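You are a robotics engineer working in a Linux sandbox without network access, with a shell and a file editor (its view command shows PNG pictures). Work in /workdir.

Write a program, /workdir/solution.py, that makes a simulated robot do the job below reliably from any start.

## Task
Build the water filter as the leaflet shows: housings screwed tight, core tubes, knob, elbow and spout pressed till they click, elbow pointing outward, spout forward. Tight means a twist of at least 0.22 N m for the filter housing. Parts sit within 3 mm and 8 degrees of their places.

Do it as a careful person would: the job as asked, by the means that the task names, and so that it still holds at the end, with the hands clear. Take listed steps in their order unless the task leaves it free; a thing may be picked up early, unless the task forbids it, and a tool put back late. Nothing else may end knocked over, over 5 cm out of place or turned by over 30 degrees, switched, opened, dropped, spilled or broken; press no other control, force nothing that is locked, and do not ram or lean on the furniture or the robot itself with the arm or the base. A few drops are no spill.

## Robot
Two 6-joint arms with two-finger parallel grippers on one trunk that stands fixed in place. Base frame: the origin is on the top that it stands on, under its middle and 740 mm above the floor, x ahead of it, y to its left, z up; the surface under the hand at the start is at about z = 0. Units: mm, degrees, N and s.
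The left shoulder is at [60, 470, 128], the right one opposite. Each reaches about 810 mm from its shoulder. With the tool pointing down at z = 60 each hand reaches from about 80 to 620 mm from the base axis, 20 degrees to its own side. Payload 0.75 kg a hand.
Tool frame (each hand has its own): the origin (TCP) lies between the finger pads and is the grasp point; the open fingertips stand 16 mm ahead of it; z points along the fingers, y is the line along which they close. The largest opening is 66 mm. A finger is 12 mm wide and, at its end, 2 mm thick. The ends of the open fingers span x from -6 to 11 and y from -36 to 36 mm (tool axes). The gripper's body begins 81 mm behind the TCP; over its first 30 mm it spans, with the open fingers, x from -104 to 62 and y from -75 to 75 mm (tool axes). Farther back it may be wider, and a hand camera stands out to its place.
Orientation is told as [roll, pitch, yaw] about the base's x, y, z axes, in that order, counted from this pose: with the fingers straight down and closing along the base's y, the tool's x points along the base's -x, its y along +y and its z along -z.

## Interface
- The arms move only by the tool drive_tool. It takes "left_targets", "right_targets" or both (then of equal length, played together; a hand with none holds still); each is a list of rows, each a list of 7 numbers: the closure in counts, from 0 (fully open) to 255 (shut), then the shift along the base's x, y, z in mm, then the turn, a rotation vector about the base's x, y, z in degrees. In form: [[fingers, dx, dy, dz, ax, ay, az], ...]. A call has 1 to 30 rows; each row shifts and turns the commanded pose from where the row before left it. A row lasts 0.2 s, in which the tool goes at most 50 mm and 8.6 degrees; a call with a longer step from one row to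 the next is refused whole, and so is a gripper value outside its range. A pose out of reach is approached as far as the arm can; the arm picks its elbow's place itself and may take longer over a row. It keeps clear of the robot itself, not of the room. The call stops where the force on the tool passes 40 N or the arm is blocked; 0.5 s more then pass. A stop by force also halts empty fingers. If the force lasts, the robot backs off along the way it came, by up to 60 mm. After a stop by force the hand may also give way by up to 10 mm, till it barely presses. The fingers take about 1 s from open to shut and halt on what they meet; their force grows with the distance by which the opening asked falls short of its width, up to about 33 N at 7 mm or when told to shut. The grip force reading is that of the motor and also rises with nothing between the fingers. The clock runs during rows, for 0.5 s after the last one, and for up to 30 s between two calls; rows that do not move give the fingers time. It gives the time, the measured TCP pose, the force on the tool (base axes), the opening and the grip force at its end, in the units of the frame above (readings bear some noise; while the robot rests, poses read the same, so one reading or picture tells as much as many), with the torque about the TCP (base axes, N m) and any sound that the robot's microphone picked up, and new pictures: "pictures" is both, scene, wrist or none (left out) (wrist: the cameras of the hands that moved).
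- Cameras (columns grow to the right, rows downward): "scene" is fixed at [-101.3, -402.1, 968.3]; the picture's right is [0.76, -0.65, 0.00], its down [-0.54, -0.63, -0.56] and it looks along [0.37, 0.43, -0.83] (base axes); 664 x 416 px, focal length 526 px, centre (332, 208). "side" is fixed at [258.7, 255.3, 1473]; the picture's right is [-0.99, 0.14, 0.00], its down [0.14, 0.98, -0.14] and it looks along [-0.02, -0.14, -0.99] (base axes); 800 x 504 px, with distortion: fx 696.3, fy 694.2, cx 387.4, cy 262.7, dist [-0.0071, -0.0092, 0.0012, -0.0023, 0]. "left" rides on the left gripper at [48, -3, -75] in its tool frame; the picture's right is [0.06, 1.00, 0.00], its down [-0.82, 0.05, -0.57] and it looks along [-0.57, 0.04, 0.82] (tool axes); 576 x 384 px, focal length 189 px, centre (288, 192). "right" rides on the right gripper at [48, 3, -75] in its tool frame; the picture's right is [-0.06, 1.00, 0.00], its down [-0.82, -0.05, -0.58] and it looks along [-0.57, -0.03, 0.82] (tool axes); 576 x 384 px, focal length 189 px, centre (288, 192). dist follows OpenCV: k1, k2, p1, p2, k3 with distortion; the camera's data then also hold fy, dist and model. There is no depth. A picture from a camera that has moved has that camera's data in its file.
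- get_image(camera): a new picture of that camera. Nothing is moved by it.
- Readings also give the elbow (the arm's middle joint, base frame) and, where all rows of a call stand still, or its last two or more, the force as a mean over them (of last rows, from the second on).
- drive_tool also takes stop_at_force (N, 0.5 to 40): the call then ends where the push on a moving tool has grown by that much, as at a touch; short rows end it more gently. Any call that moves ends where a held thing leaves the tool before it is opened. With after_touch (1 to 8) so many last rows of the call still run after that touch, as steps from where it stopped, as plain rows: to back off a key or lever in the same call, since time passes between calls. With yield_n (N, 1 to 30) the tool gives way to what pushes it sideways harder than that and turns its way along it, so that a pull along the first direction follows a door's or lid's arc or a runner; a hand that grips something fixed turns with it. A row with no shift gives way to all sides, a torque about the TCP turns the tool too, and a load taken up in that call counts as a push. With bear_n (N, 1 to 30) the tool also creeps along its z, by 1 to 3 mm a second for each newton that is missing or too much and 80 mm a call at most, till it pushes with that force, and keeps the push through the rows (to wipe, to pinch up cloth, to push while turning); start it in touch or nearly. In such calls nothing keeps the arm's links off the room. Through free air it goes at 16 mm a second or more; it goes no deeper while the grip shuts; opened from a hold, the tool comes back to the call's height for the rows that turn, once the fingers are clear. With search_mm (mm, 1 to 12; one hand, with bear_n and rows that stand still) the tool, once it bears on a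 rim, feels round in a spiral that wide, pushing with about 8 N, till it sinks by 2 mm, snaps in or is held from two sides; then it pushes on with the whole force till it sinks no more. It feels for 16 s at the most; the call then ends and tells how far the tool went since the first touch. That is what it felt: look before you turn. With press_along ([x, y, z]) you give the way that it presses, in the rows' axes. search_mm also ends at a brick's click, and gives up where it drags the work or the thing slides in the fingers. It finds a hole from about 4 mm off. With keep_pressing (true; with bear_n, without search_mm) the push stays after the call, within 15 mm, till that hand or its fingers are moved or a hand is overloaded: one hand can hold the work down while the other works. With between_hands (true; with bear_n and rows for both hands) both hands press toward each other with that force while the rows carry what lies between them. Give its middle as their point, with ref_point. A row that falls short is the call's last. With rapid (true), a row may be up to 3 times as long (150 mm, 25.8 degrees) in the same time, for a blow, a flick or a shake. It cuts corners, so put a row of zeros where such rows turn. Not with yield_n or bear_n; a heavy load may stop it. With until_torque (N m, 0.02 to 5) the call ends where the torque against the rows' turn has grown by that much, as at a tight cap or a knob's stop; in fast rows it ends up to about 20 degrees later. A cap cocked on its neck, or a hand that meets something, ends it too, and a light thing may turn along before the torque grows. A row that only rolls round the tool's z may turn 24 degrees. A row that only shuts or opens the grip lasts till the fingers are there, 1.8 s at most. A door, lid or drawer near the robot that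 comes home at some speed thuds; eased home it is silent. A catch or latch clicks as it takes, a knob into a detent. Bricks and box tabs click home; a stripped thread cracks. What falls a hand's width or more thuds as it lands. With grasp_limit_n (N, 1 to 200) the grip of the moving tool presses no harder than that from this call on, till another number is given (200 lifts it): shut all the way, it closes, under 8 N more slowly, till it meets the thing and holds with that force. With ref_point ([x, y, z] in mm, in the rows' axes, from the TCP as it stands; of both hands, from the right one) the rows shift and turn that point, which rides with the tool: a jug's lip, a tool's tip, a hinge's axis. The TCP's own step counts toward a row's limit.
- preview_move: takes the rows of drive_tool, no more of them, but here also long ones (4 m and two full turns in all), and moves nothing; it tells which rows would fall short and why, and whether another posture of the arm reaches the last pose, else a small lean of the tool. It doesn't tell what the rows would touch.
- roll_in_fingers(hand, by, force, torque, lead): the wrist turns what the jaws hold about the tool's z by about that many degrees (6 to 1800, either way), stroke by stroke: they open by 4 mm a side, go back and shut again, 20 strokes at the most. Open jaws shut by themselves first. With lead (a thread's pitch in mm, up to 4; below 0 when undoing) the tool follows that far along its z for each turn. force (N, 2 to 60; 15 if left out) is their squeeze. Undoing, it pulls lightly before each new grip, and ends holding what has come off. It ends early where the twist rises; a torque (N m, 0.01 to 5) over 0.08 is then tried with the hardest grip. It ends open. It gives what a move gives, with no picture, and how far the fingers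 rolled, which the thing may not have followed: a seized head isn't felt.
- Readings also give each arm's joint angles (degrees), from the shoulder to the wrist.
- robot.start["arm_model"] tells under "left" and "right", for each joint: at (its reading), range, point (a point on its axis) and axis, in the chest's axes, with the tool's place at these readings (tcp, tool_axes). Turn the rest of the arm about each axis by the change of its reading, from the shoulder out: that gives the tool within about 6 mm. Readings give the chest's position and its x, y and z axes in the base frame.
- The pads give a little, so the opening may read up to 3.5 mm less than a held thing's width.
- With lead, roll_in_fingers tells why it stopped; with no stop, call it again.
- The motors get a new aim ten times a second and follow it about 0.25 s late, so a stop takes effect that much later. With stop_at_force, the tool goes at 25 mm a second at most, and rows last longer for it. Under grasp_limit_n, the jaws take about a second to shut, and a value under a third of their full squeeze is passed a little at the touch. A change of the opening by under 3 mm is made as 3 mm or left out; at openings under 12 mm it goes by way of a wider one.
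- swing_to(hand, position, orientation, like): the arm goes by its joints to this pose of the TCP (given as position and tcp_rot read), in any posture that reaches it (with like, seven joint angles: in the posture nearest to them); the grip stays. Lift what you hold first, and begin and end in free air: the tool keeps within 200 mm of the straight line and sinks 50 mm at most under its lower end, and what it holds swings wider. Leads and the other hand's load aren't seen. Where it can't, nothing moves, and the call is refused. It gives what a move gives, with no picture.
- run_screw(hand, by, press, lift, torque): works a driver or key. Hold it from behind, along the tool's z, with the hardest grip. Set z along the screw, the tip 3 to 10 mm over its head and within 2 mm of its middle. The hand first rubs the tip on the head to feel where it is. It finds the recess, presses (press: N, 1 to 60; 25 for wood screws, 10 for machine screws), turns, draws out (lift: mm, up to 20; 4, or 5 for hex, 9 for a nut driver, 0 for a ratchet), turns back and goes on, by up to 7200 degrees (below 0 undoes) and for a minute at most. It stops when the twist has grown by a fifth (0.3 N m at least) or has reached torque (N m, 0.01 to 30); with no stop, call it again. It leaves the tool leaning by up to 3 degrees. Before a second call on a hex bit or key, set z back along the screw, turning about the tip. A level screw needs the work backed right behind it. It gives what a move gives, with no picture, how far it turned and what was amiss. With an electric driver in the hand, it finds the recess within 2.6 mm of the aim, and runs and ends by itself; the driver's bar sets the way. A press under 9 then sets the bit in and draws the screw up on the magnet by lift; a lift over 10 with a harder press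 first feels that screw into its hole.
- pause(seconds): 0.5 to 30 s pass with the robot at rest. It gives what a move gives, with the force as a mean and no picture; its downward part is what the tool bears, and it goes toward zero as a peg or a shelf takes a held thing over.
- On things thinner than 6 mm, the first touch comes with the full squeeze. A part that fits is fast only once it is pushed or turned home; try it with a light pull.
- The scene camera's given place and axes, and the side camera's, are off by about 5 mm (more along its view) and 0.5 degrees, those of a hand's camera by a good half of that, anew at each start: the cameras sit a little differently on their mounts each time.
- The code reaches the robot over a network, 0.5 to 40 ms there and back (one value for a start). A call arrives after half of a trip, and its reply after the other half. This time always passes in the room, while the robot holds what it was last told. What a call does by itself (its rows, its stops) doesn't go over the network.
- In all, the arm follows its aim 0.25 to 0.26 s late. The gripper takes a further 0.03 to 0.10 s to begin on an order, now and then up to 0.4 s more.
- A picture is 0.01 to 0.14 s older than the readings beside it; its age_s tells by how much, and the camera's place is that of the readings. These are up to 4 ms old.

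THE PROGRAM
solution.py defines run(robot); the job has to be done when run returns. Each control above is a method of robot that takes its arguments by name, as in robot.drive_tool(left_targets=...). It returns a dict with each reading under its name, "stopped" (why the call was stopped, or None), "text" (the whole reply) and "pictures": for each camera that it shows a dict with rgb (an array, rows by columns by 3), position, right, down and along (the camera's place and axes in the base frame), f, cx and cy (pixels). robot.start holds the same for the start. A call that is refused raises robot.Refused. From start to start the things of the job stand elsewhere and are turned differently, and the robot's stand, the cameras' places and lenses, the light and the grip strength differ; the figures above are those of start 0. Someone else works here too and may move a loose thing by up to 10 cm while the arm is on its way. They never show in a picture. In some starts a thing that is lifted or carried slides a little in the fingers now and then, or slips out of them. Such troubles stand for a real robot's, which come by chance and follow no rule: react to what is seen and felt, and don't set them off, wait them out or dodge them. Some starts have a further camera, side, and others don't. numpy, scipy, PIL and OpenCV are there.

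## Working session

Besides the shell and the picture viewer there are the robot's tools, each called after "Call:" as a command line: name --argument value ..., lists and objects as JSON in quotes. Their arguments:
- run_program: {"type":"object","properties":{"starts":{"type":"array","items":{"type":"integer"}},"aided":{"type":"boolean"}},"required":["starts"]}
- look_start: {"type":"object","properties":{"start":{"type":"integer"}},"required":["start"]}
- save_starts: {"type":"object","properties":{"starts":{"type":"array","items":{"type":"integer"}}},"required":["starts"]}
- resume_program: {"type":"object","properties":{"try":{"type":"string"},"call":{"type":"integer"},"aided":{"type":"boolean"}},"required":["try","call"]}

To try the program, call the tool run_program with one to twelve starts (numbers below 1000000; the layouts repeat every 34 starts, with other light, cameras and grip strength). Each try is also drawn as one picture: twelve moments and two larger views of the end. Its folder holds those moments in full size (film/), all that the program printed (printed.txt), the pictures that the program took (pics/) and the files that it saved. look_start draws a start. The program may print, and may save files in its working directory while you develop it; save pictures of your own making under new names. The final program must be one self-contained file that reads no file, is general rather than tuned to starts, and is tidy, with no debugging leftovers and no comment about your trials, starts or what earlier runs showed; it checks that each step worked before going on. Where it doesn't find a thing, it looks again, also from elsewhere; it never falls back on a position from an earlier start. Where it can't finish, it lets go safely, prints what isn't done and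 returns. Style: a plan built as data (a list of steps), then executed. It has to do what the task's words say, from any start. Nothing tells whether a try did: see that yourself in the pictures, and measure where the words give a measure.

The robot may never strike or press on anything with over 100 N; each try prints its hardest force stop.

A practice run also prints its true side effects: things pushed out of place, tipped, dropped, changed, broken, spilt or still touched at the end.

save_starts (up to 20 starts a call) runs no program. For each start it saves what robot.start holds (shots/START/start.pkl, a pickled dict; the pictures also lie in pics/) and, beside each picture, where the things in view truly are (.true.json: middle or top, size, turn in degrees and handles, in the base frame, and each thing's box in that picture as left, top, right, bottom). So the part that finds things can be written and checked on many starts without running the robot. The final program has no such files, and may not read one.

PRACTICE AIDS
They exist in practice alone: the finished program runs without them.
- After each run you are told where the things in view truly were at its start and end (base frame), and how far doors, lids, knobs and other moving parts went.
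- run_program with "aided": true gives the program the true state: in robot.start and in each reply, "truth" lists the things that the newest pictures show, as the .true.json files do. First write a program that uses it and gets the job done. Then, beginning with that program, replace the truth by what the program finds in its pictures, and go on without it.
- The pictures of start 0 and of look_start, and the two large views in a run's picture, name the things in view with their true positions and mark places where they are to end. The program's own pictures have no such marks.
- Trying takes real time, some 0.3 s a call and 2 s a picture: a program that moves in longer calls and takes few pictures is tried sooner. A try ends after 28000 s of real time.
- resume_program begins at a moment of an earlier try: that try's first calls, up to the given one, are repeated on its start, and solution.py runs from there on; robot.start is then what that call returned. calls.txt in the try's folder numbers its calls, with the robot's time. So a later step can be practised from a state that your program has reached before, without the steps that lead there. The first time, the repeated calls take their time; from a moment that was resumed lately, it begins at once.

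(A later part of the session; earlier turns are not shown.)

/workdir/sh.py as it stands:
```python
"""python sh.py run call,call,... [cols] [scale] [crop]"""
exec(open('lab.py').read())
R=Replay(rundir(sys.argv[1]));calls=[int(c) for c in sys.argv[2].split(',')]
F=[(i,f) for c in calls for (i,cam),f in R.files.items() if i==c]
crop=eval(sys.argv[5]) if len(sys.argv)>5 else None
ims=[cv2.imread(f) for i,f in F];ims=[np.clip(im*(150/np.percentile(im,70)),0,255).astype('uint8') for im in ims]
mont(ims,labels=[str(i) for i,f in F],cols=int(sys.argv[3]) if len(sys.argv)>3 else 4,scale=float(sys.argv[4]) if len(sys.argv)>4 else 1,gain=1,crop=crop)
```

```bash
cd /workdir && for s in 27 9 4 8; do echo "=== $s"; grep -n "choose knob" runs/019_start$s/trace.txt | head -3; done; awk '/choose knob/{f=1} f{print}' runs/019_start27/trace.txt | head -70 | cut -c1-210
```

```text
=== 27
647:[622] choose knob right 3.27 9.50 -40 5 [ 448.6  -228.16   -0.31] None
=== 9
634:[612] choose knob right 3.15 9.50 -40 2 [ 379.13 -337.22    0.1 ] None
=== 4
624:[607] choose knob right 3.17 9.50 -40 2 [ 245.4  -327.18    0.7 ] None
=== 8
632:[613] choose knob left 1.56 9.50 20 20 [ 315.39 -100.95   -0.47] None
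[622] choose knob right 3.27 9.50 -40 5 [ 448.6  -228.16   -0.31] None
[623] confirm knob 0.64 [-1.37  0.75 -0.11  0.01  0.01 -0.  ] [0.64 0.64] 
[624] confirm knob 0.57 [ 0.02  0.28  0.28 -0.01  0.01  0.  ] [0.57 0.57] 
[624] settle 0 [-1.26 -1.49 -3.29 -0.51  0.15 -0.07]
[625] settle 1 [-0.48 -0.39 -0.2  -0.43  0.06 -0.18]
[626] gripped 24.90 32.90 [-0.28 -0.29 -0.1  -0.34  0.03 -0.18]
[627] held knob 24.90 SLID 0.54 [ 0.06 -0.02  0.37  0.02  0.15  0.02] 0.70 [-0.92 -0.06  3.23  0.02 -4.41  0.01]
[629] held knob 24.90  0.50 [-0.04 -0.06 -0.13  0.    0.1   0.  ] 0.48 [ 1.07 -0.02 -3.47  0.03 -5.99  0.03]
[629] base 135 169 [-2.27  1.25  0.99  0.14  0.36  0.23]
[630] settle 0 [ 0.05  0.4   0.58 -0.1  -0.17  0.13]
[631] sink [-0.8  -0.53  1.51  0.49 -0.5   0.46] [4.3, 20.8, 1.1]
[632] sink [-0.2  -0.08  1.85  0.34 -0.35  0.29] [-4.7, -24.5, -0.3]
[633] sink [ 0.22  0.32  0.39  0.61 -0.35 -0.02] [-1.6, -7.4, 4.4]
[633] enter knob [ 0.22  0.32 36.09  0.61 -0.35 -0.02]
[634] pressed 6 [-1.3  -0.54 34.54 -0.01  0.46  0.08] [-1.4, -5.8, 8.9] 
[635] pressed 6 [-1.48 -0.54 34.27  0.22  0.41 -0.2 ] [3.2, 14.4, 13.3] 
[636] pressed 10 [-2.65 -1.47 32.05 -0.2   0.54  0.29] [3.2, 11.2, 19.2] 
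[637] pressed 10 [-2.79 -1.48 31.95  0.    0.62 -0.11] [2.9, 13.3, 19.3] 
[638] pressed 14 [-3.35 -1.76 31.25  0.08  0.83 -0.2 ] [2.5, 9.0, 23.7] 
[639] held knob 24.90  0.36 [ 0.83  0.11 -0.11  0.02 -0.05  0.01] 0.38 [  0.38   0.17   2.45   0.02 -11.42   0.03]
[639] base 143 178 [-0.84  0.43  1.1   0.09 -0.1  -0.08]
[639] unclicked [-1.95 -2.11 32.02  0.05  0.88  0.  ]
[639] TROUBLE knob the knob does not go on straight
[642] resync right [0.02 0.21 1.  ] [-0.08 -0.13  0.24 -0.08 -0.01  0.02] [-0.03 -0.15 -0.13 -0.09 -0.25 -0.05]
[643] held knob 24.90  0.38 [ 0.29 -0.68 -0.37  0.   -0.05  0.  ] 0.51 [ -3.29   0.07   6.07   0.01 -12.32   0.02]
[643] base 133 159 [ 0.35 -0.01  0.91  0.17  0.51 -0.1 ]
[644] settle 0 [1.37 1.6  0.49 0.17 0.01 0.19]
[645] settle 1 [-0.09 -0.27 -1.84 -0.03  0.38  0.12]
[646] settle 2 [-0.55 -0.51 -2.18 -0.45  0.22  0.51]
[647] settle 3 [0.41 1.6  2.41 0.23 0.06 0.46]
[648] settle 4 [-0.01  0.39 -0.51  0.03  0.14  0.38]
[649] sink [ 1.21  0.92  9.03  0.54 -0.58 -0.34] [1.8, 12.7, 2.3]
[650] sink [-0.04  0.85  7.41  0.37 -0.32 -0.06] [2.9, 13.4, 2.0]
[651] sink [ 0.18  0.43  6.42  0.37 -0.32 -0.07] [1.5, 7.4, 1.0]
[652] sink [ 0.44  0.34  4.88  0.09 -0.34 -0.07] [-7.2, -26.1, 3.5]
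[653] sink [ 0.84  0.54  4.91  0.27 -0.43 -0.22] [1.9, 14.0, 5.2]
[654] sink [ 0.88  0.66  4.9   0.21 -0.36 -0.11] [-6.7, -23.2, 7.1]
[655] rubbed 2.00 [-1.24  3.42 39.9   0.35 -0.2   0.12]
[656] sink [-1.28  1.6   3.41 -0.08 -0.2  -0.36] [3.3, 16.2, 1.6]
[657] sink [-1.11  1.45  3.36 -0.03 -0.73 -0.34] [1.8, 18.5, 4.2]
[658] sink [-0.76  1.03  3.37  0.17 -0.66 -0.74] [-4.4, -17.1, 3.4]
[659] sink [-0.54  1.1   3.4  -0.06 -0.74 -1.14] [-7.9, -27.4, 5.9]
[660] sink [-0.14  1.71  3.16  0.51 -0.47 -0.2 ] [0.7, 14.8, 5.6]
[661] sink [-0.21  1.76  3.1   0.27 -0.43 -0.22] [-6.7, -23.8, 6.6]
[661] enter knob [-0.21  1.76 38.8   0.27 -0.43 -0.22]
[662] pressed 6 [-0.6   1.55 38.58  0.23  0.11  0.06] [0.1, 5.4, 13.5] 
[663] pressed 10 [-2.86 -1.71 30.06 -0.54  0.9  -0.18] [0.7, 5.9, 16.0] 
[664] pressed 10 [-2.9  -1.48 29.02 -0.22  0.78 -0.27] [-3.6, -11.4, 20.3] 
[665] pressed 14 [-3.17 -1.45 28.81 -0.15  1.01 -0.35] [-3.2, -11.5, 23.7] 
[666] held knob 24.90 SLID 0.26 [ 0.9   0.58  0.06  0.   -0.04  0.  ] 0.39 [ 1.29  0.27 -0.86  0.02 -6.07  0.02]
[666] base 146 182 [-0.11  0.14  0.8   0.11 -0.06  0.15]
[666] unclicked [-2.57 -2.19 30.93 -4.4   5.35  0.14]
[666] TROUBLE knob the knob does not go on straight
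[669] resync right [-0.21  0.32  0.89] [-0.07  0.2  -0.37  0.07  0.18 -0.33] [-0.08 -0.02 -0.58 -0.01  0.22 -0.27]
[670] held knob 24.90  0.34 [ 0.79 -0.81 -0.71  0.01 -0.09  0.02] 0.42 [  1.45  -0.53  -0.05  -0.   -16.17  -0.01]
[670] base 125 155 [-1.49 -0.44  1.51  0.06  0.16 -0.73]
[671] settle 0 [ 0.52 -0.64 -1.42  0.13  0.12 -0.14]
[672] settle 1 [-0.04  0.86  0.85  0.01 -0.    0.26]
[673] settle 2 [ 0.38 -0.48 -0.14 -0.31  0.12 -0.09]
[674] sink [ 0.38  0.6   5.04  0.14 -0.3   0.07] [-3.4, -18.2, 4.4]
[675] sink [ 0.28  0.6   4.99  0.03 -0.11  0.06] [-3.7, -14.2, 5.7]
[676] sink [0.22 0.61 4.97 0.04 0.05 0.02] [-3.5, -9.4, 8.3]
[677] rubbed 2.00 [-0.48  0.53 38.32 -0.2   0.09 -0.13]
[678] sink [-0.4   0.49  2.69  0.29 -0.3  -0.1 ] [2.1, 18.9, 1.9]
[679] sink [-0.    0.68  3.03  0.32 -0.57 -0.04] [-4.1, -10.3, 6.1]
[679] enter knob [-0.    0.68 38.73  0.32 -0.57 -0.04]
[680] pressed 6 [-2.9  -1.92 32.07 -0.66  0.6   0.14] [0.3, 8.6, 9.9] 
[681] pressed 6 [-2.64 -1.4  31.69 -0.34  0.19  0.12] [-3.1, -7.5, 14.4] 
[682] pressed 10 [-3.16 -0.73 31.21  0.13  0.69 -0.23] [1.4, 10.7, 20.5] 
[683] pressed 14 [-3.97 -1.36 29.76 -0.3   0.67  0.09] [-0.2, -0.3, 24.3] 
```

```bash
cd /workdir && for s in 0 23 18 33 3 1 5 8 11 9 4; do echo "=== $s"; awk '/choose knob/{f=1} /choose elbow/{f=0} f{print}' runs/019_start$s/trace.txt | grep -E "choose|held|pressed|enter|uncl|TROUBLE|tamped|gripped" | sed -E 's/  +/ /g; s/\[ /[/g' | head -16 | cut -c1-170; done
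```

```text
=== 0
[736] choose knob right 2.62 9.50 -30 5 [192.5 -237.84 1.05] None
[739] gripped 25.00 33.10 [0.75 0.73 1.57 0.06 -0.14 0.54]
[740] held knob 24.80 0.66 [-0.45 -0.1 0.78 -0. -0.02 -0. ] 0.65 [-0.68 -0.05 0.12 0.02 -7.75 0.01]
[742] held knob 24.80 0.66 [-0.15 -0.02 -0.25 -0. 0.01 -0. ] 0.65 [1.11 0. -0.94 0.04 11.46 0.02]
[755] enter knob [0.22 -0.35 34.32 0.2 0.3 0.6 ]
[756] pressed 6 [-0.08 -0.14 30.9 0.34 1.03 -0.27] [-1.2, -13.9, 5.3] 
[757] pressed 6 [-0.12 -0.01 30.67 0.33 0.69 -0.25] [6.0, 21.0, 15.4] 
[758] pressed 10 [0.1 0.28 29.75 0.64 0.86 -0.24] [6.6, 23.1, 18.2] heard: snap
=== 23
[751] choose knob right 0.18 9.50 10 3 [356.06 -237.33 1.34] None
[756] gripped 24.90 33.00 [-1.03 -0.14 -0.08 -0.51 0.37 -0.32]
[757] held knob 24.90 0.63 [-0.19 -0.03 -0.06 0. -0.17 -0. ] 0.71 [0.56 -0.02 -0.35 -0.01 -8.12 0. ]
[758] held knob 24.90 SLID 0.53 [0.04 -0.02 -0.15 -0.02 0.07 0. ] 0.74 [-0.05 0.03 -0.41 0.03 3.34 -0.01]
[763] enter knob [-0.29 -0.52 34.45 -0.5 0.15 -0.13]
[764] pressed 6 [-0.23 -0.5 31.46 -0.3 0.24 -0.03] [1.3, 5.2, 13.8] 
[765] pressed 6 [0.09 0.14 30.39 -0. -0.05 -0.13] [1.4, 4.7, 22.1] heard: snap
=== 18
[641] choose knob right 2.20 9.50 0 3 [266.39 -256.73 0.5 ] [0. 0. 1. 180. 0. 0.]
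[644] gripped 24.90 32.70 [-0.78 0.19 0.82 -0.04 -0.26 -0.26]
[645] held knob 24.90 SLID 0.55 [-0.33 -0.03 0.3 0. -0.04 0. ] 0.69 [-1.48 0.04 1.11 -0.02 10.61 0. ]
[646] held knob 24.90 0.56 [0.08 0.02 -0.3 0. -0.09 -0. ] 0.60 [0.03 0.04 -0.93 -0.05 4.97 0.01]
[653] choose knob left 0.20 9.50 10 17 [179.65 1.6 0. ] None
[660] gripped 24.90 32.90 [0.11 1.7 -1.58 -0.52 0.35 -0.35]
[661] held knob 24.90 0.68 [0.36 0.08 0.8 0. -0.08 -0. ] 0.68 [0.29 0.09 0.98 0.02 -0.27 -0. ]
[662] held knob 24.90 0.63 [-0.07 0.01 0.35 0. -0.17 -0. ] 0.60 [0.61 -0.02 0.02 -0.07 -7.24 0.01]
[668] enter knob [0.3 -1.4 35.16 0.57 0.07 -0.01]
[669] pressed 6 [0.48 -0.61 31.74 0.36 -0. -0.05] [5.8, -6.7, 8.0] 
[670] pressed 6 [0.81 -0.89 30.33 0.22 -0.14 -0.16] [5.4, -4.4, 18.0] heard: snap
[676] TROUBLE knob the base was not where it had been
=== 33
[832] choose knob right 2.16 9.50 -30 7 [501.46 -274.97 -0.07] None
[836] gripped 25.10 23.20 [0.51 -0.46 1.21 -0.45 -0.19 -1.05]
[837] held knob 25.10 0.66 [-0.3 -0.12 0.76 -0. -0.05 -0. ] 0.66 [-0.99 -0.19 1.96 0.01 -9.76 0.01]
[838] held knob 25.10 0.66 [-0.07 -0.02 0.07 -0. -0. -0. ] 0.66 [-0.08 -0.02 0.08 -0.01 0. -0.01]
[850] enter knob [0.39 0.84 31.66 -0. -0.35 -0.45]
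[851] pressed 6 [0.15 0.92 31.39 0.41 0.57 -0.49] [0.3, 9.8, 19.8] 
[852] pressed 10 [-0.09 0.9 29.32 0.59 1.01 -0.26] [4.5, 16.8, 23.1] heard: snap
=== 3
[664] choose knob right 2.66 9.50 -30 2 [379.63 -259.76 0.39] None
[667] gripped 25.00 33.10 [-0.96 -0.04 0.89 -0.01 0.2 -0.05]
[668] held knob 25.00 0.67 [-0.11 -0.18 0.57 -0. -0.05 -0. ] 0.67 [-0.18 -0.19 0.67 -0.01 -0.46 -0. ]
[670] held knob 25.00 0.67 [-0.08 0.04 -0.2 0. 0.01 0. ] 0.67 [0.18 0.05 0.13 0.01 5.59 0. ]
[676] enter knob [-0.1 -0.35 33.42 0.05 0.22 0.08]
[677] pressed 6 [0.18 -0.37 31.1 0.1 0.35 -0.16] [-0.1, -9.4, 6.8] 
[678] pressed 6 [0.16 -0.33 30.9 0.18 0.38 -0.11] [6.7, 25.8, 16.1] 
[679] pressed 10 [0.13 -0.41 30.78 0.22 0.51 -0.06] [2.3, 1.6, 16.5] 
[680] pressed 14 [-0.16 -0.5 29.32 0.27 0.85 -0.07] [6.8, 17.2, 23.1] heard: snap
=== 1
[569] choose knob right 4.35 9.50 -40 22 [420.03 -131.51 -0.01] None
[574] gripped 24.90 32.90 [-0.6 -0.05 -1.53 0.15 -0.06 -0.68]
[575] held knob 24.90 SLID 0.44 [-0.13 0.01 1.03 0.02 0.17 0.01] 0.66 [-0.57 0.02 2.52 -0.05 2.72 -0.04]
[577] held knob 24.90 0.51 [-0.32 -0.1 -0.07 0.01 -0.06 0.01] 0.51 [-0.34 -0.1 -0.01 0. -0.3 0. ]
[601] enter knob [1. 0.4 35.1 0.33 0.51 1.78]
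[602] pressed 6 [0.61 0.13 30.86 0.04 0.44 -0.2 ] [-5.1, -19.6, 6.0] 
[603] pressed 6 [0.65 0.67 29.29 0.31 0.47 -0.22] [5.8, 23.2, 17.3] heard: snap
=== 5
[611] choose knob right 1.92 9.50 -30 2 [332.56 -371.56 0.23] None
[614] gripped 24.60 29.90 [0.29 -0.1 0.97 -0.1 0.2 -0.08]
[615] held knob 24.60 0.65 [-0.12 -0.07 0.63 -0. -0.02 -0. ] 0.65 [-0.38 -0.08 0.77 0. -2.33 0. ]
[617] held knob 24.60 0.65 [-0.13 -0.01 -0.06 -0. 0. -0. ] 0.65 [-0.12 -0.01 -0.07 -0. -0. -0. ]
[625] enter knob [0.04 0.24 32.5 0.76 -0.53 0.08]
[626] pressed 6 [-0.15 -0.07 30.71 0.2 0.52 -0.34] [-3.6, -18.7, 7.7] 
[627] pressed 6 [-0.14 -0.1 30.56 0.37 0.28 -0.24] [3.1, 12.1, 15.6] 
[628] pressed 10 [0.12 -0.17 29.66 0.46 0.46 -0.14] [9.2, 28.8, 22.3] heard: snap
=== 8
[613] choose knob left 1.56 9.50 20 20 [315.39 -100.95 -0.47] None
[617] gripped 24.80 33.00 [0.82 -1.98 0.43 -0.81 -0.55 -0.08]
[618] held knob 24.80 0.63 [0.12 0.11 0.18 -0. -0.29 0. ] 0.63 [0.72 0.07 -1.54 -0. 4.76 0. ]
[619] held knob 24.80 0.52 [-0.04 -0.02 0.04 0. -0.08 -0. ] 0.61 [-0.26 0.07 1.77 -0.01 -10.12 0. ]
[626] enter knob [2.09 -1.89 34.39 0.08 -0.81 0.59]
[627] pressed 6 [1.96 -1.73 33.94 -0.16 -0.52 0.36] [10.4, -13.6, 7.5] 
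[628] pressed 10 [1.78 -1.52 33.32 -0.21 -0.31 0.3 ] [11.2, -14.6, 10.4] 
[629] pressed 14 [1.27 -0.56 32.01 0. -0.24 0.23] [14.1, -13.0, 16.0] 
[630] pressed 14 [1.15 -0.53 31.81 0.08 -0.18 0.23] [10.5, -12.5, 19.0] 
[631] held knob 24.60 0.58 [-0.92 0.04 -0.68 0.01 -0.22 -0. ] 0.56 [-0.68 0.07 -1.11 0.01 -0.98 -0. ]
[631] unclicked [2.6 -2.26 31.22 -0.09 -0.32 -0. ]
[631] TROUBLE knob the knob does not go on straight
[635] held knob 24.60 0.63 [0.07 -0.07 -0.13 -0.05 -0.38 0.02] 0.64 [-0.11 0.04 0.24 -0. -2.13 0. ]
[640] enter knob [-0.17 -0.06 35.22 0.18 -0.2 0.08]
[641] pressed 6 [-0.47 0.01 34. 0.04 -0.03 -0.09] [6.9, -9.0, 11.3] 
[642] pressed 6 [-0.41 -0.3 32.2 0.04 -0.02 -0.4 ] [3.6, -8.1, 12.3] 
=== 11
[642] choose knob left 1.08 9.50 20 18 [91.91 -171.99 0.44] None
[648] gripped 24.70 33.10 [-0.73 0.6 -0.09 0.08 0.26 -0. ]
[649] held knob 24.70 SLID 0.57 [-0.05 0.09 0.34 -0.01 0.32 0. ] 0.75 [-0.05 0.1 0.06 -0.08 2.6 0.03]
[650] held knob 24.70 0.62 [0.09 -0.03 -0.03 -0.05 -0.03 0.02] 0.69 [-0.03 -0.11 2.16 -0.03 -13.62 0.01]
[659] enter knob [0.64 0.19 36.06 -0. 0.12 -0.57]
[660] pressed 6 [-0.35 0.13 35.09 0.01 -0.04 -0.29] [9.0, -9.5, 8.9] 
[661] pressed 10 [-0.42 0.17 33.67 -0. 0.02 0.09] [10.5, -13.0, 13.2] 
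[662] pressed 10 [-0.5 -0.22 31.84 -0.01 -0.18 -0.22] [11.2, -13.1, 15.1] 
[663] pressed 10 [-0.58 -0.25 31.52 -0.13 -0.16 0.04] [6.6, -5.8, 13.9] 
[664] pressed 14 [-0.79 -0.37 31.33 -0.14 -0.16 -0.06] [6.5, -9.0, 17.6] 
[665] held knob 24.70 0.63 [-0.06 0.03 -0.25 -0.05 -0.06 0.02] 0.61 [0.43 -0.04 1.08 -0.09 -13.23 0.03]
[665] unclicked [-0.16 0.62 31.71 -0.17 -0.23 -0. ]
[666] pressed 18 [-0.47 0.83 30.56 -0.05 -0.05 -0.05] [12.9, -13.6, 26.1] heard: snap
=== 9
[612] choose knob right 3.15 9.50 -40 2 [379.13 -337.22 0.1 ] None
[615] gripped 24.80 32.60 [1.91 -2.2 2. -0.14 -0.15 0.17]
[616] held knob 24.80 SLID 0.46 [-0.02 -0.19 0.62 -0.01 0.07 -0.01] 0.63 [-1.14 -0.08 3.74 -0.02 -2.77 -0.01]
[618] held knob 24.80 0.58 [-0.11 -0.05 0.07 0.01 0.26 0.01] 0.64 [-0.26 -0.15 0.62 0.04 2.22 0.04]
[626] enter knob [0.84 -0. 35.78 0.44 -0.38 0.19]
[627] pressed 6 [0.58 0.13 35.52 0.31 0.36 -0.28] [0.3, -14.7, 9.2] 
[628] pressed 10 [-0.21 -0.42 34.81 0.28 0.82 -0.39] [1.9, 3.9, 16.3] 
[629] pressed 14 [-3.29 -2.59 28.85 -0.29 1.86 -0.75] [1.8, 18.4, 24.8] 
[630] pressed 14 [-3.39 -2.47 28.13 0.01 1.69 -0.79] [2.0, 17.4, 29.2] 
[631] held knob 24.60 0.41 [-0.1 -0. 0.33 0.02 0.11 0.02] 0.41 [3.32 -0.2 -3.46 0.06 -2.42 0.06]
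[631] unclicked [-2.66 -2.26 28.38 0.11 1.63 -0.01]
[631] TROUBLE knob the knob does not go on straight
[635] held knob 24.60 SLID 0.32 [0.26 -0.23 -0.13 0.01 -0.04 0.01] 0.46 [3.14 -0.05 -2.96 0.02 -5.41 0.02]
[643] enter knob [-0.56 2.16 39.91 0.54 -0.09 0.08]
[644] pressed 6 [-1.91 0.73 38.4 -0.03 0.39 0.34] [-0.9, 10.0, 13.0] 
[645] pressed 6 [-2.05 -2.06 32.33 -0.3 1. -0.69] [-0.6, 11.3, 12.9] 
=== 4
[607] choose knob right 3.17 9.50 -40 2 [245.4 -327.18 0.7 ] None
[611] gripped 24.90 33.60 [-0.59 -0.6 -0.09 0.17 0.18 -0.02]
[612] held knob 24.90 0.54 [-0.09 -0.19 0.47 0.03 0.06 0.02] 0.66 [-1.23 -0.38 3.77 0.07 -6.96 0.07]
[614] held knob 24.90 SLID 0.44 [-0.3 -0.12 0.47 0.01 0.01 0.01] 0.63 [-1.18 -0.27 3.01 0.08 -2.25 0.07]
[619] enter knob [-0.67 -0.25 35.64 0.38 -0.09 0.11]
[620] pressed 6 [-1.45 -0.94 34.27 0.48 0.67 -0.24] [0.4, -7.4, 9.4] 
[621] pressed 6 [-1.5 -1.06 34.05 0.41 0.75 -0.23] [0.9, -2.7, 11.7] 
[622] pressed 10 [-3.93 -2.57 28.24 -0.24 1.25 -0.36] [1.1, 5.4, 18.3] 
[623] pressed 10 [-4.01 -2.52 28.16 0.05 1.36 -0.6 ] [-0.3, 12.9, 22.0] 
[624] pressed 14 [-4.83 -2.86 25.18 0.16 1.57 -0.52] [2.4, 7.6, 22.7] 
[625] held knob 24.80 SLID 0.18 [-1.31 0. -0.32 -0. 0.02 -0. ] 0.53 [5.9 -0.2 -4.31 -0.02 -15.05 -0.03]
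[625] unclicked [-5.3 -3.26 32.8 -8.89 13.71 0.95]
[625] TROUBLE knob the knob does not go on straight
[629] held knob 24.40 0.45 [1.48 -0.48 -0.82 -0. -0.04 -0. ] 0.47 [1.75 -0.4 -1.59 -0.04 0.57 -0.06]
[629] TROUBLE knob the knob sits badly in the fingers
[632] TROUBLE knob the knob sits badly in the fingers
```

```bash
cd /workdir && python sh.py 019_start27 624,627,629,639,643,666 3 1.6 "(168,110,408,330)"
```

```text
(no output)
```

View /workdir/v/a.png

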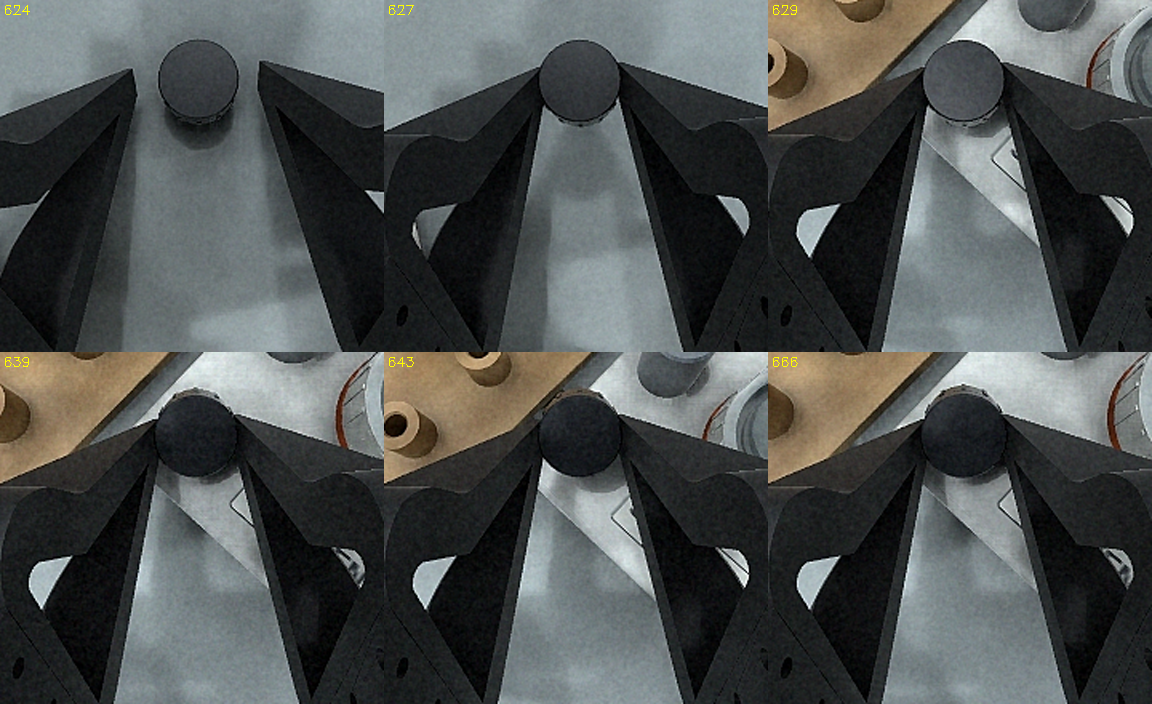

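```bash
cd /workdir && cat lab.py t28.py t27.py; cat src/dev.py
```

```text
"""offline: exec(open('lab.py').read())"""
import build,sys,os,json,glob
exec(compile(build.source(),'built','exec'))
open('built','w').write(build.source())
exec(open('src/dv.py').read())
from truth import things
def shot(s): return pickle.load(open(f'shots/{s}/start.pkl','rb'))
def rundir(r):
    if isinstance(r,int): r=f'{r:03d}'
    g=sorted(glob.glob(f'runs/{r}*')); return g[0]
class Done(BaseException): pass
class Replay:
    class Refused(Exception): pass
    def __init__(s,d,upto=10**9):
        s.d=d;s.L=pickle.load(open(d+'/log.pkl','rb'));s.i=0;s.upto=upto;s.files={}
        F={}
        for f in sorted(glob.glob(d+'/pics/*.png'),key=lambda f:int(os.path.basename(f).split('_')[0])): F.setdefault(os.path.basename(f)[:-4].split('_')[1],[]).append(f)
        for i,(n,k,r,t) in enumerate(s.L):
            for c in (r.get('pictures') or {}): s.files[i,c]=F[c].pop(0)
        s.start=s.get(0)
    def get(s,i):
        r=dict(s.L[i][2])
        if r.get('pictures'): r['pictures']={c:{**p,'rgb':cv2.imread(s.files[i,c])[:,:,::-1]} for c,p in r['pictures'].items()}
        return r
    def __getattr__(s,n):
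        def g(**k):
            s.i+=1;_T['n']=s.i
            if s.i>=len(s.L) or s.i>s.upto: raise Done()
            if s.L[s.i][0]!=n: print('DIVERGED',s.i,n,s.L[s.i][0]); raise Done()
            if 'refused' in s.L[s.i][2]: raise s.Refused(s.L[s.i][2]['refused'])
            return s.get(s.i)
        return g
def rgb8(im,gain=150): return np.clip(np.nan_to_num(im[:,:,::-1])*gain,0,255).astype('uint8')
def zoom(v,p,r_mm,bodies=(),others=(),size=260,gain=140):
    p=np.array(p,float);uv=v.project(p);r=v.f/max(apply(inv(v.T),p)[2],20)*r_mm;k=size/2/r
    im=np.clip(cv2.warpAffine(v.image[:,:,::-1]*(0.6+.4*v.usable[...,None]).astype('f4'),np.array([[k,0,size/2-uv[0]*k],[0,k,size/2-uv[1]*k]]),(size,size),flags=cv2.INTER_CUBIC)*gain,0,255).astype('uint8')
    for b in bodies:
        e=Edges(v,b,[o for o in list(bodies)+list(others) if o is not b])
        if not len(e): continue
        e.match(b.T,1.5);ok=(e.weight>.2)&(abs(e.misses(b.T))<1.2)
        for q,o in zip((v.project(apply(b.T,e.points))-uv)*k+size/2,ok): cv2.circle(im,(int(q[0]*8),int(q[1]*8)),7,(0,255,0) if o else (0,0,255),-1,cv2.LINE_AA,3)
    return im
def jobfor(s):
    j=Job(Replay(rundir(SURV[s])));S=Surroundings.__new__(Surroundings);P,j.base.T,j.rack.T,j.leaflet.T,S.__dict__=pickle.load(open(f"v/found{s}.pkl","rb"));j.surroundings=[S,Body("b",[leaflet_back()],j.leaflet.T)];j.parts=[Part(KINDS[n],T) for n,T in P];return j
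def surveyed(run):
    f=f'v/sv_{run}.pkl'
    j=Job(Replay(rundir(run)));V=j.survey()
    return j,V
SURV={0:'010_start0',6:'010_start6',10:'010_start10',13:'010_start13',18:'010_start18',23:'010_start23',27:'010_start27',30:'010_start30',2:'012_start2',9:'012_start9'}
def snaps(run): return pickle.load(open(rundir(run)+'/snaps.pkl','rb'))
_R={}
def restore(run,s):
    """job, arm, view at a snapshot"""
    if run not in _R: R=Replay(rundir(run));_R[run]=(R,Job(R))
    R,j=_R[run];j.white=s['white'];j.base.T,j.rack.T,j.leaflet.T=s['base'].copy(),s['rack'],s['leaflet']
    j.parts=[Part(KINDS[n],T.copy()) for n,T,_ in s['parts']]
    for p,(_,_,seat) in zip(j.parts,s['parts']): p.seat=seat
    for a,o,m,r in zip(j.arms,s['offset'],s['mount'],s['reply']): a.offset,a.mount,a.reply,a.part=o,m,r,None
    arm=next(a for a in j.arms if a.hand==s['hand'])
    if s['held']: k,g,arm.pinch,arm.carried=s['held'];arm.part=j.parts[k];arm.grip=Grip(**{f:g[f] for f in g if f in Grip.__dataclass_fields__})
    n=max(i for i,c in R.files if c==arm.hand and i<=s['n']);arm.reply=R.get(n)
    return j,arm,j.view(arm.hand,arm.reply)
"""t28.py run/call ... : held zoom before / after see_held"""
exec(open('lab.py').read())
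ims=[];lab=[]
for a in sys.argv[1:]:
    run,c=a.split('/');
    for s in snaps(run):
        if s['n']==int(c) and s['tag']=='held':
            j,arm,v=restore(run,s);p=arm.part;j.see_held(arm,v);b=p.moved(arm.T@arm.carried)
            ims+=[zoom(v,apply(b.T,(0,0,p.centre[2]*1.3)),p.reach*1.0,[b],j.things(),size=360)];lab+=[a[4:]+' '+_T['lines'][-1].split()[4]];break
mont(ims,labels=lab,cols=4,scale=1,gain=1)
"""t27.py run/call ... : zoom of snapshots"""
exec(open('lab.py').read())
ims=[];lab=[]
for a in sys.argv[1:]:
    run,c=a.split('/');
    for s in snaps(run):
        if s['n']==int(c) and 'part' in s:
            j,arm,v=restore(run,s);p=j.parts[s['part']]
            if s['tag']=='fitted': p.T=j.see_base(v)@p.seat
            r=p.reach*1.6
            ims+=[zoom(v,apply(p.T,p.centre),r,[],size=240),zoom(v,apply(p.T,p.centre),r,[p],j.things([p]),size=240)];lab+=[a[4:],f'{hue_miss([v],p,j.things([p])):.2f}']
mont(ims,labels=lab,cols=6,scale=1,gain=1)


import pickle, time, traceback
np.set_printoptions(precision=2, suppress=True, linewidth=220)
_T = {'lines': [], 'n': 0, 't0': time.time(), 'echo': False, 'cpu': time.process_time()}
def trace(*a):
    s = f"[{_T['n']}] " + ' '.join(f'{x:.2f}' if isinstance(x, (float, np.floating)) else str(x) for x in a)
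    _T['lines'].append(s)
    if _T['echo']: print(s)
_T['snaps'] = []
def keep(tag, j, arm, **k):
    _T['snaps'].append(dict(tag=tag, n=_T['n'], hand=arm.hand, offset=[a.offset.copy() for a in j.arms], mount=[a.mount.copy() for a in j.arms], white=dict(j.white),
          reply=[{k: v for k, v in a.reply.items() if k not in ('pictures', 'text')} for a in j.arms], base=j.base.T.copy(), rack=j.rack.T.copy(), leaflet=j.leaflet.T.copy(),
          parts=[(p.name, p.T.copy(), p.seat) for p in j.parts], held=None if arm.part is None else (j.parts.index(arm.part), arm.grip.__dict__, arm.pinch, arm.carried), **k))
def _skipping(job, to_do):
    step = to_do[0]
    trace("STEP", step.what)
    try: job.perform(step)
    except Failure as trouble:
        print("NOT DONE", step.what, trouble); trace("NOT DONE", step.what, trouble); job.leave(); _T['bad'] = _T.get('bad', 0) + 1
        if _T['bad'] > 2: to_do[1:] = []
    to_do.pop(0); return True
Job.skipping = _skipping
class Rec:
    def __init__(s, robot):
        s.robot = robot; s.start = robot.start; s.Refused = robot.Refused; s.log = [('start', {}, s.strip(robot.start), time.time())]
    def strip(s, r):
        r = dict(r)
        if r.get('pictures'): r['pictures'] = {c: {k: v for k, v in p.items() if k != 'rgb'} for c, p in r['pictures'].items()}
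        return r
    def __getattr__(s, n):
        f = getattr(s.robot, n)
        def g(**k):
            _T['n'] += 1
            try: r = f(**k)
            except s.Refused as e:
                s.log.append((n, k, {'refused': str(e)}, time.time())); raise
            s.log.append((n, k, s.strip(r), time.time())); return r
        return g
    def save(s):
        pickle.dump(s.log, open('log.pkl', 'wb')); pickle.dump(_T['snaps'], open('snaps.pkl', 'wb')); open('trace.txt', 'w').write('\n'.join(_T['lines']) + '\n')
_plain_run = globals().get('run')
def main(robot): _plain_run(robot)
def run(robot):
    rec = Rec(robot)
    try: main(rec)
    except Exception: print(traceback.format_exc()[-900:]); trace(traceback.format_exc())
    finally:
        print('calls', _T['n'], 'real', int(time.time() - _T['t0']), 'cpu', int(time.process_time() - _T['cpu'])); rec.save()
```

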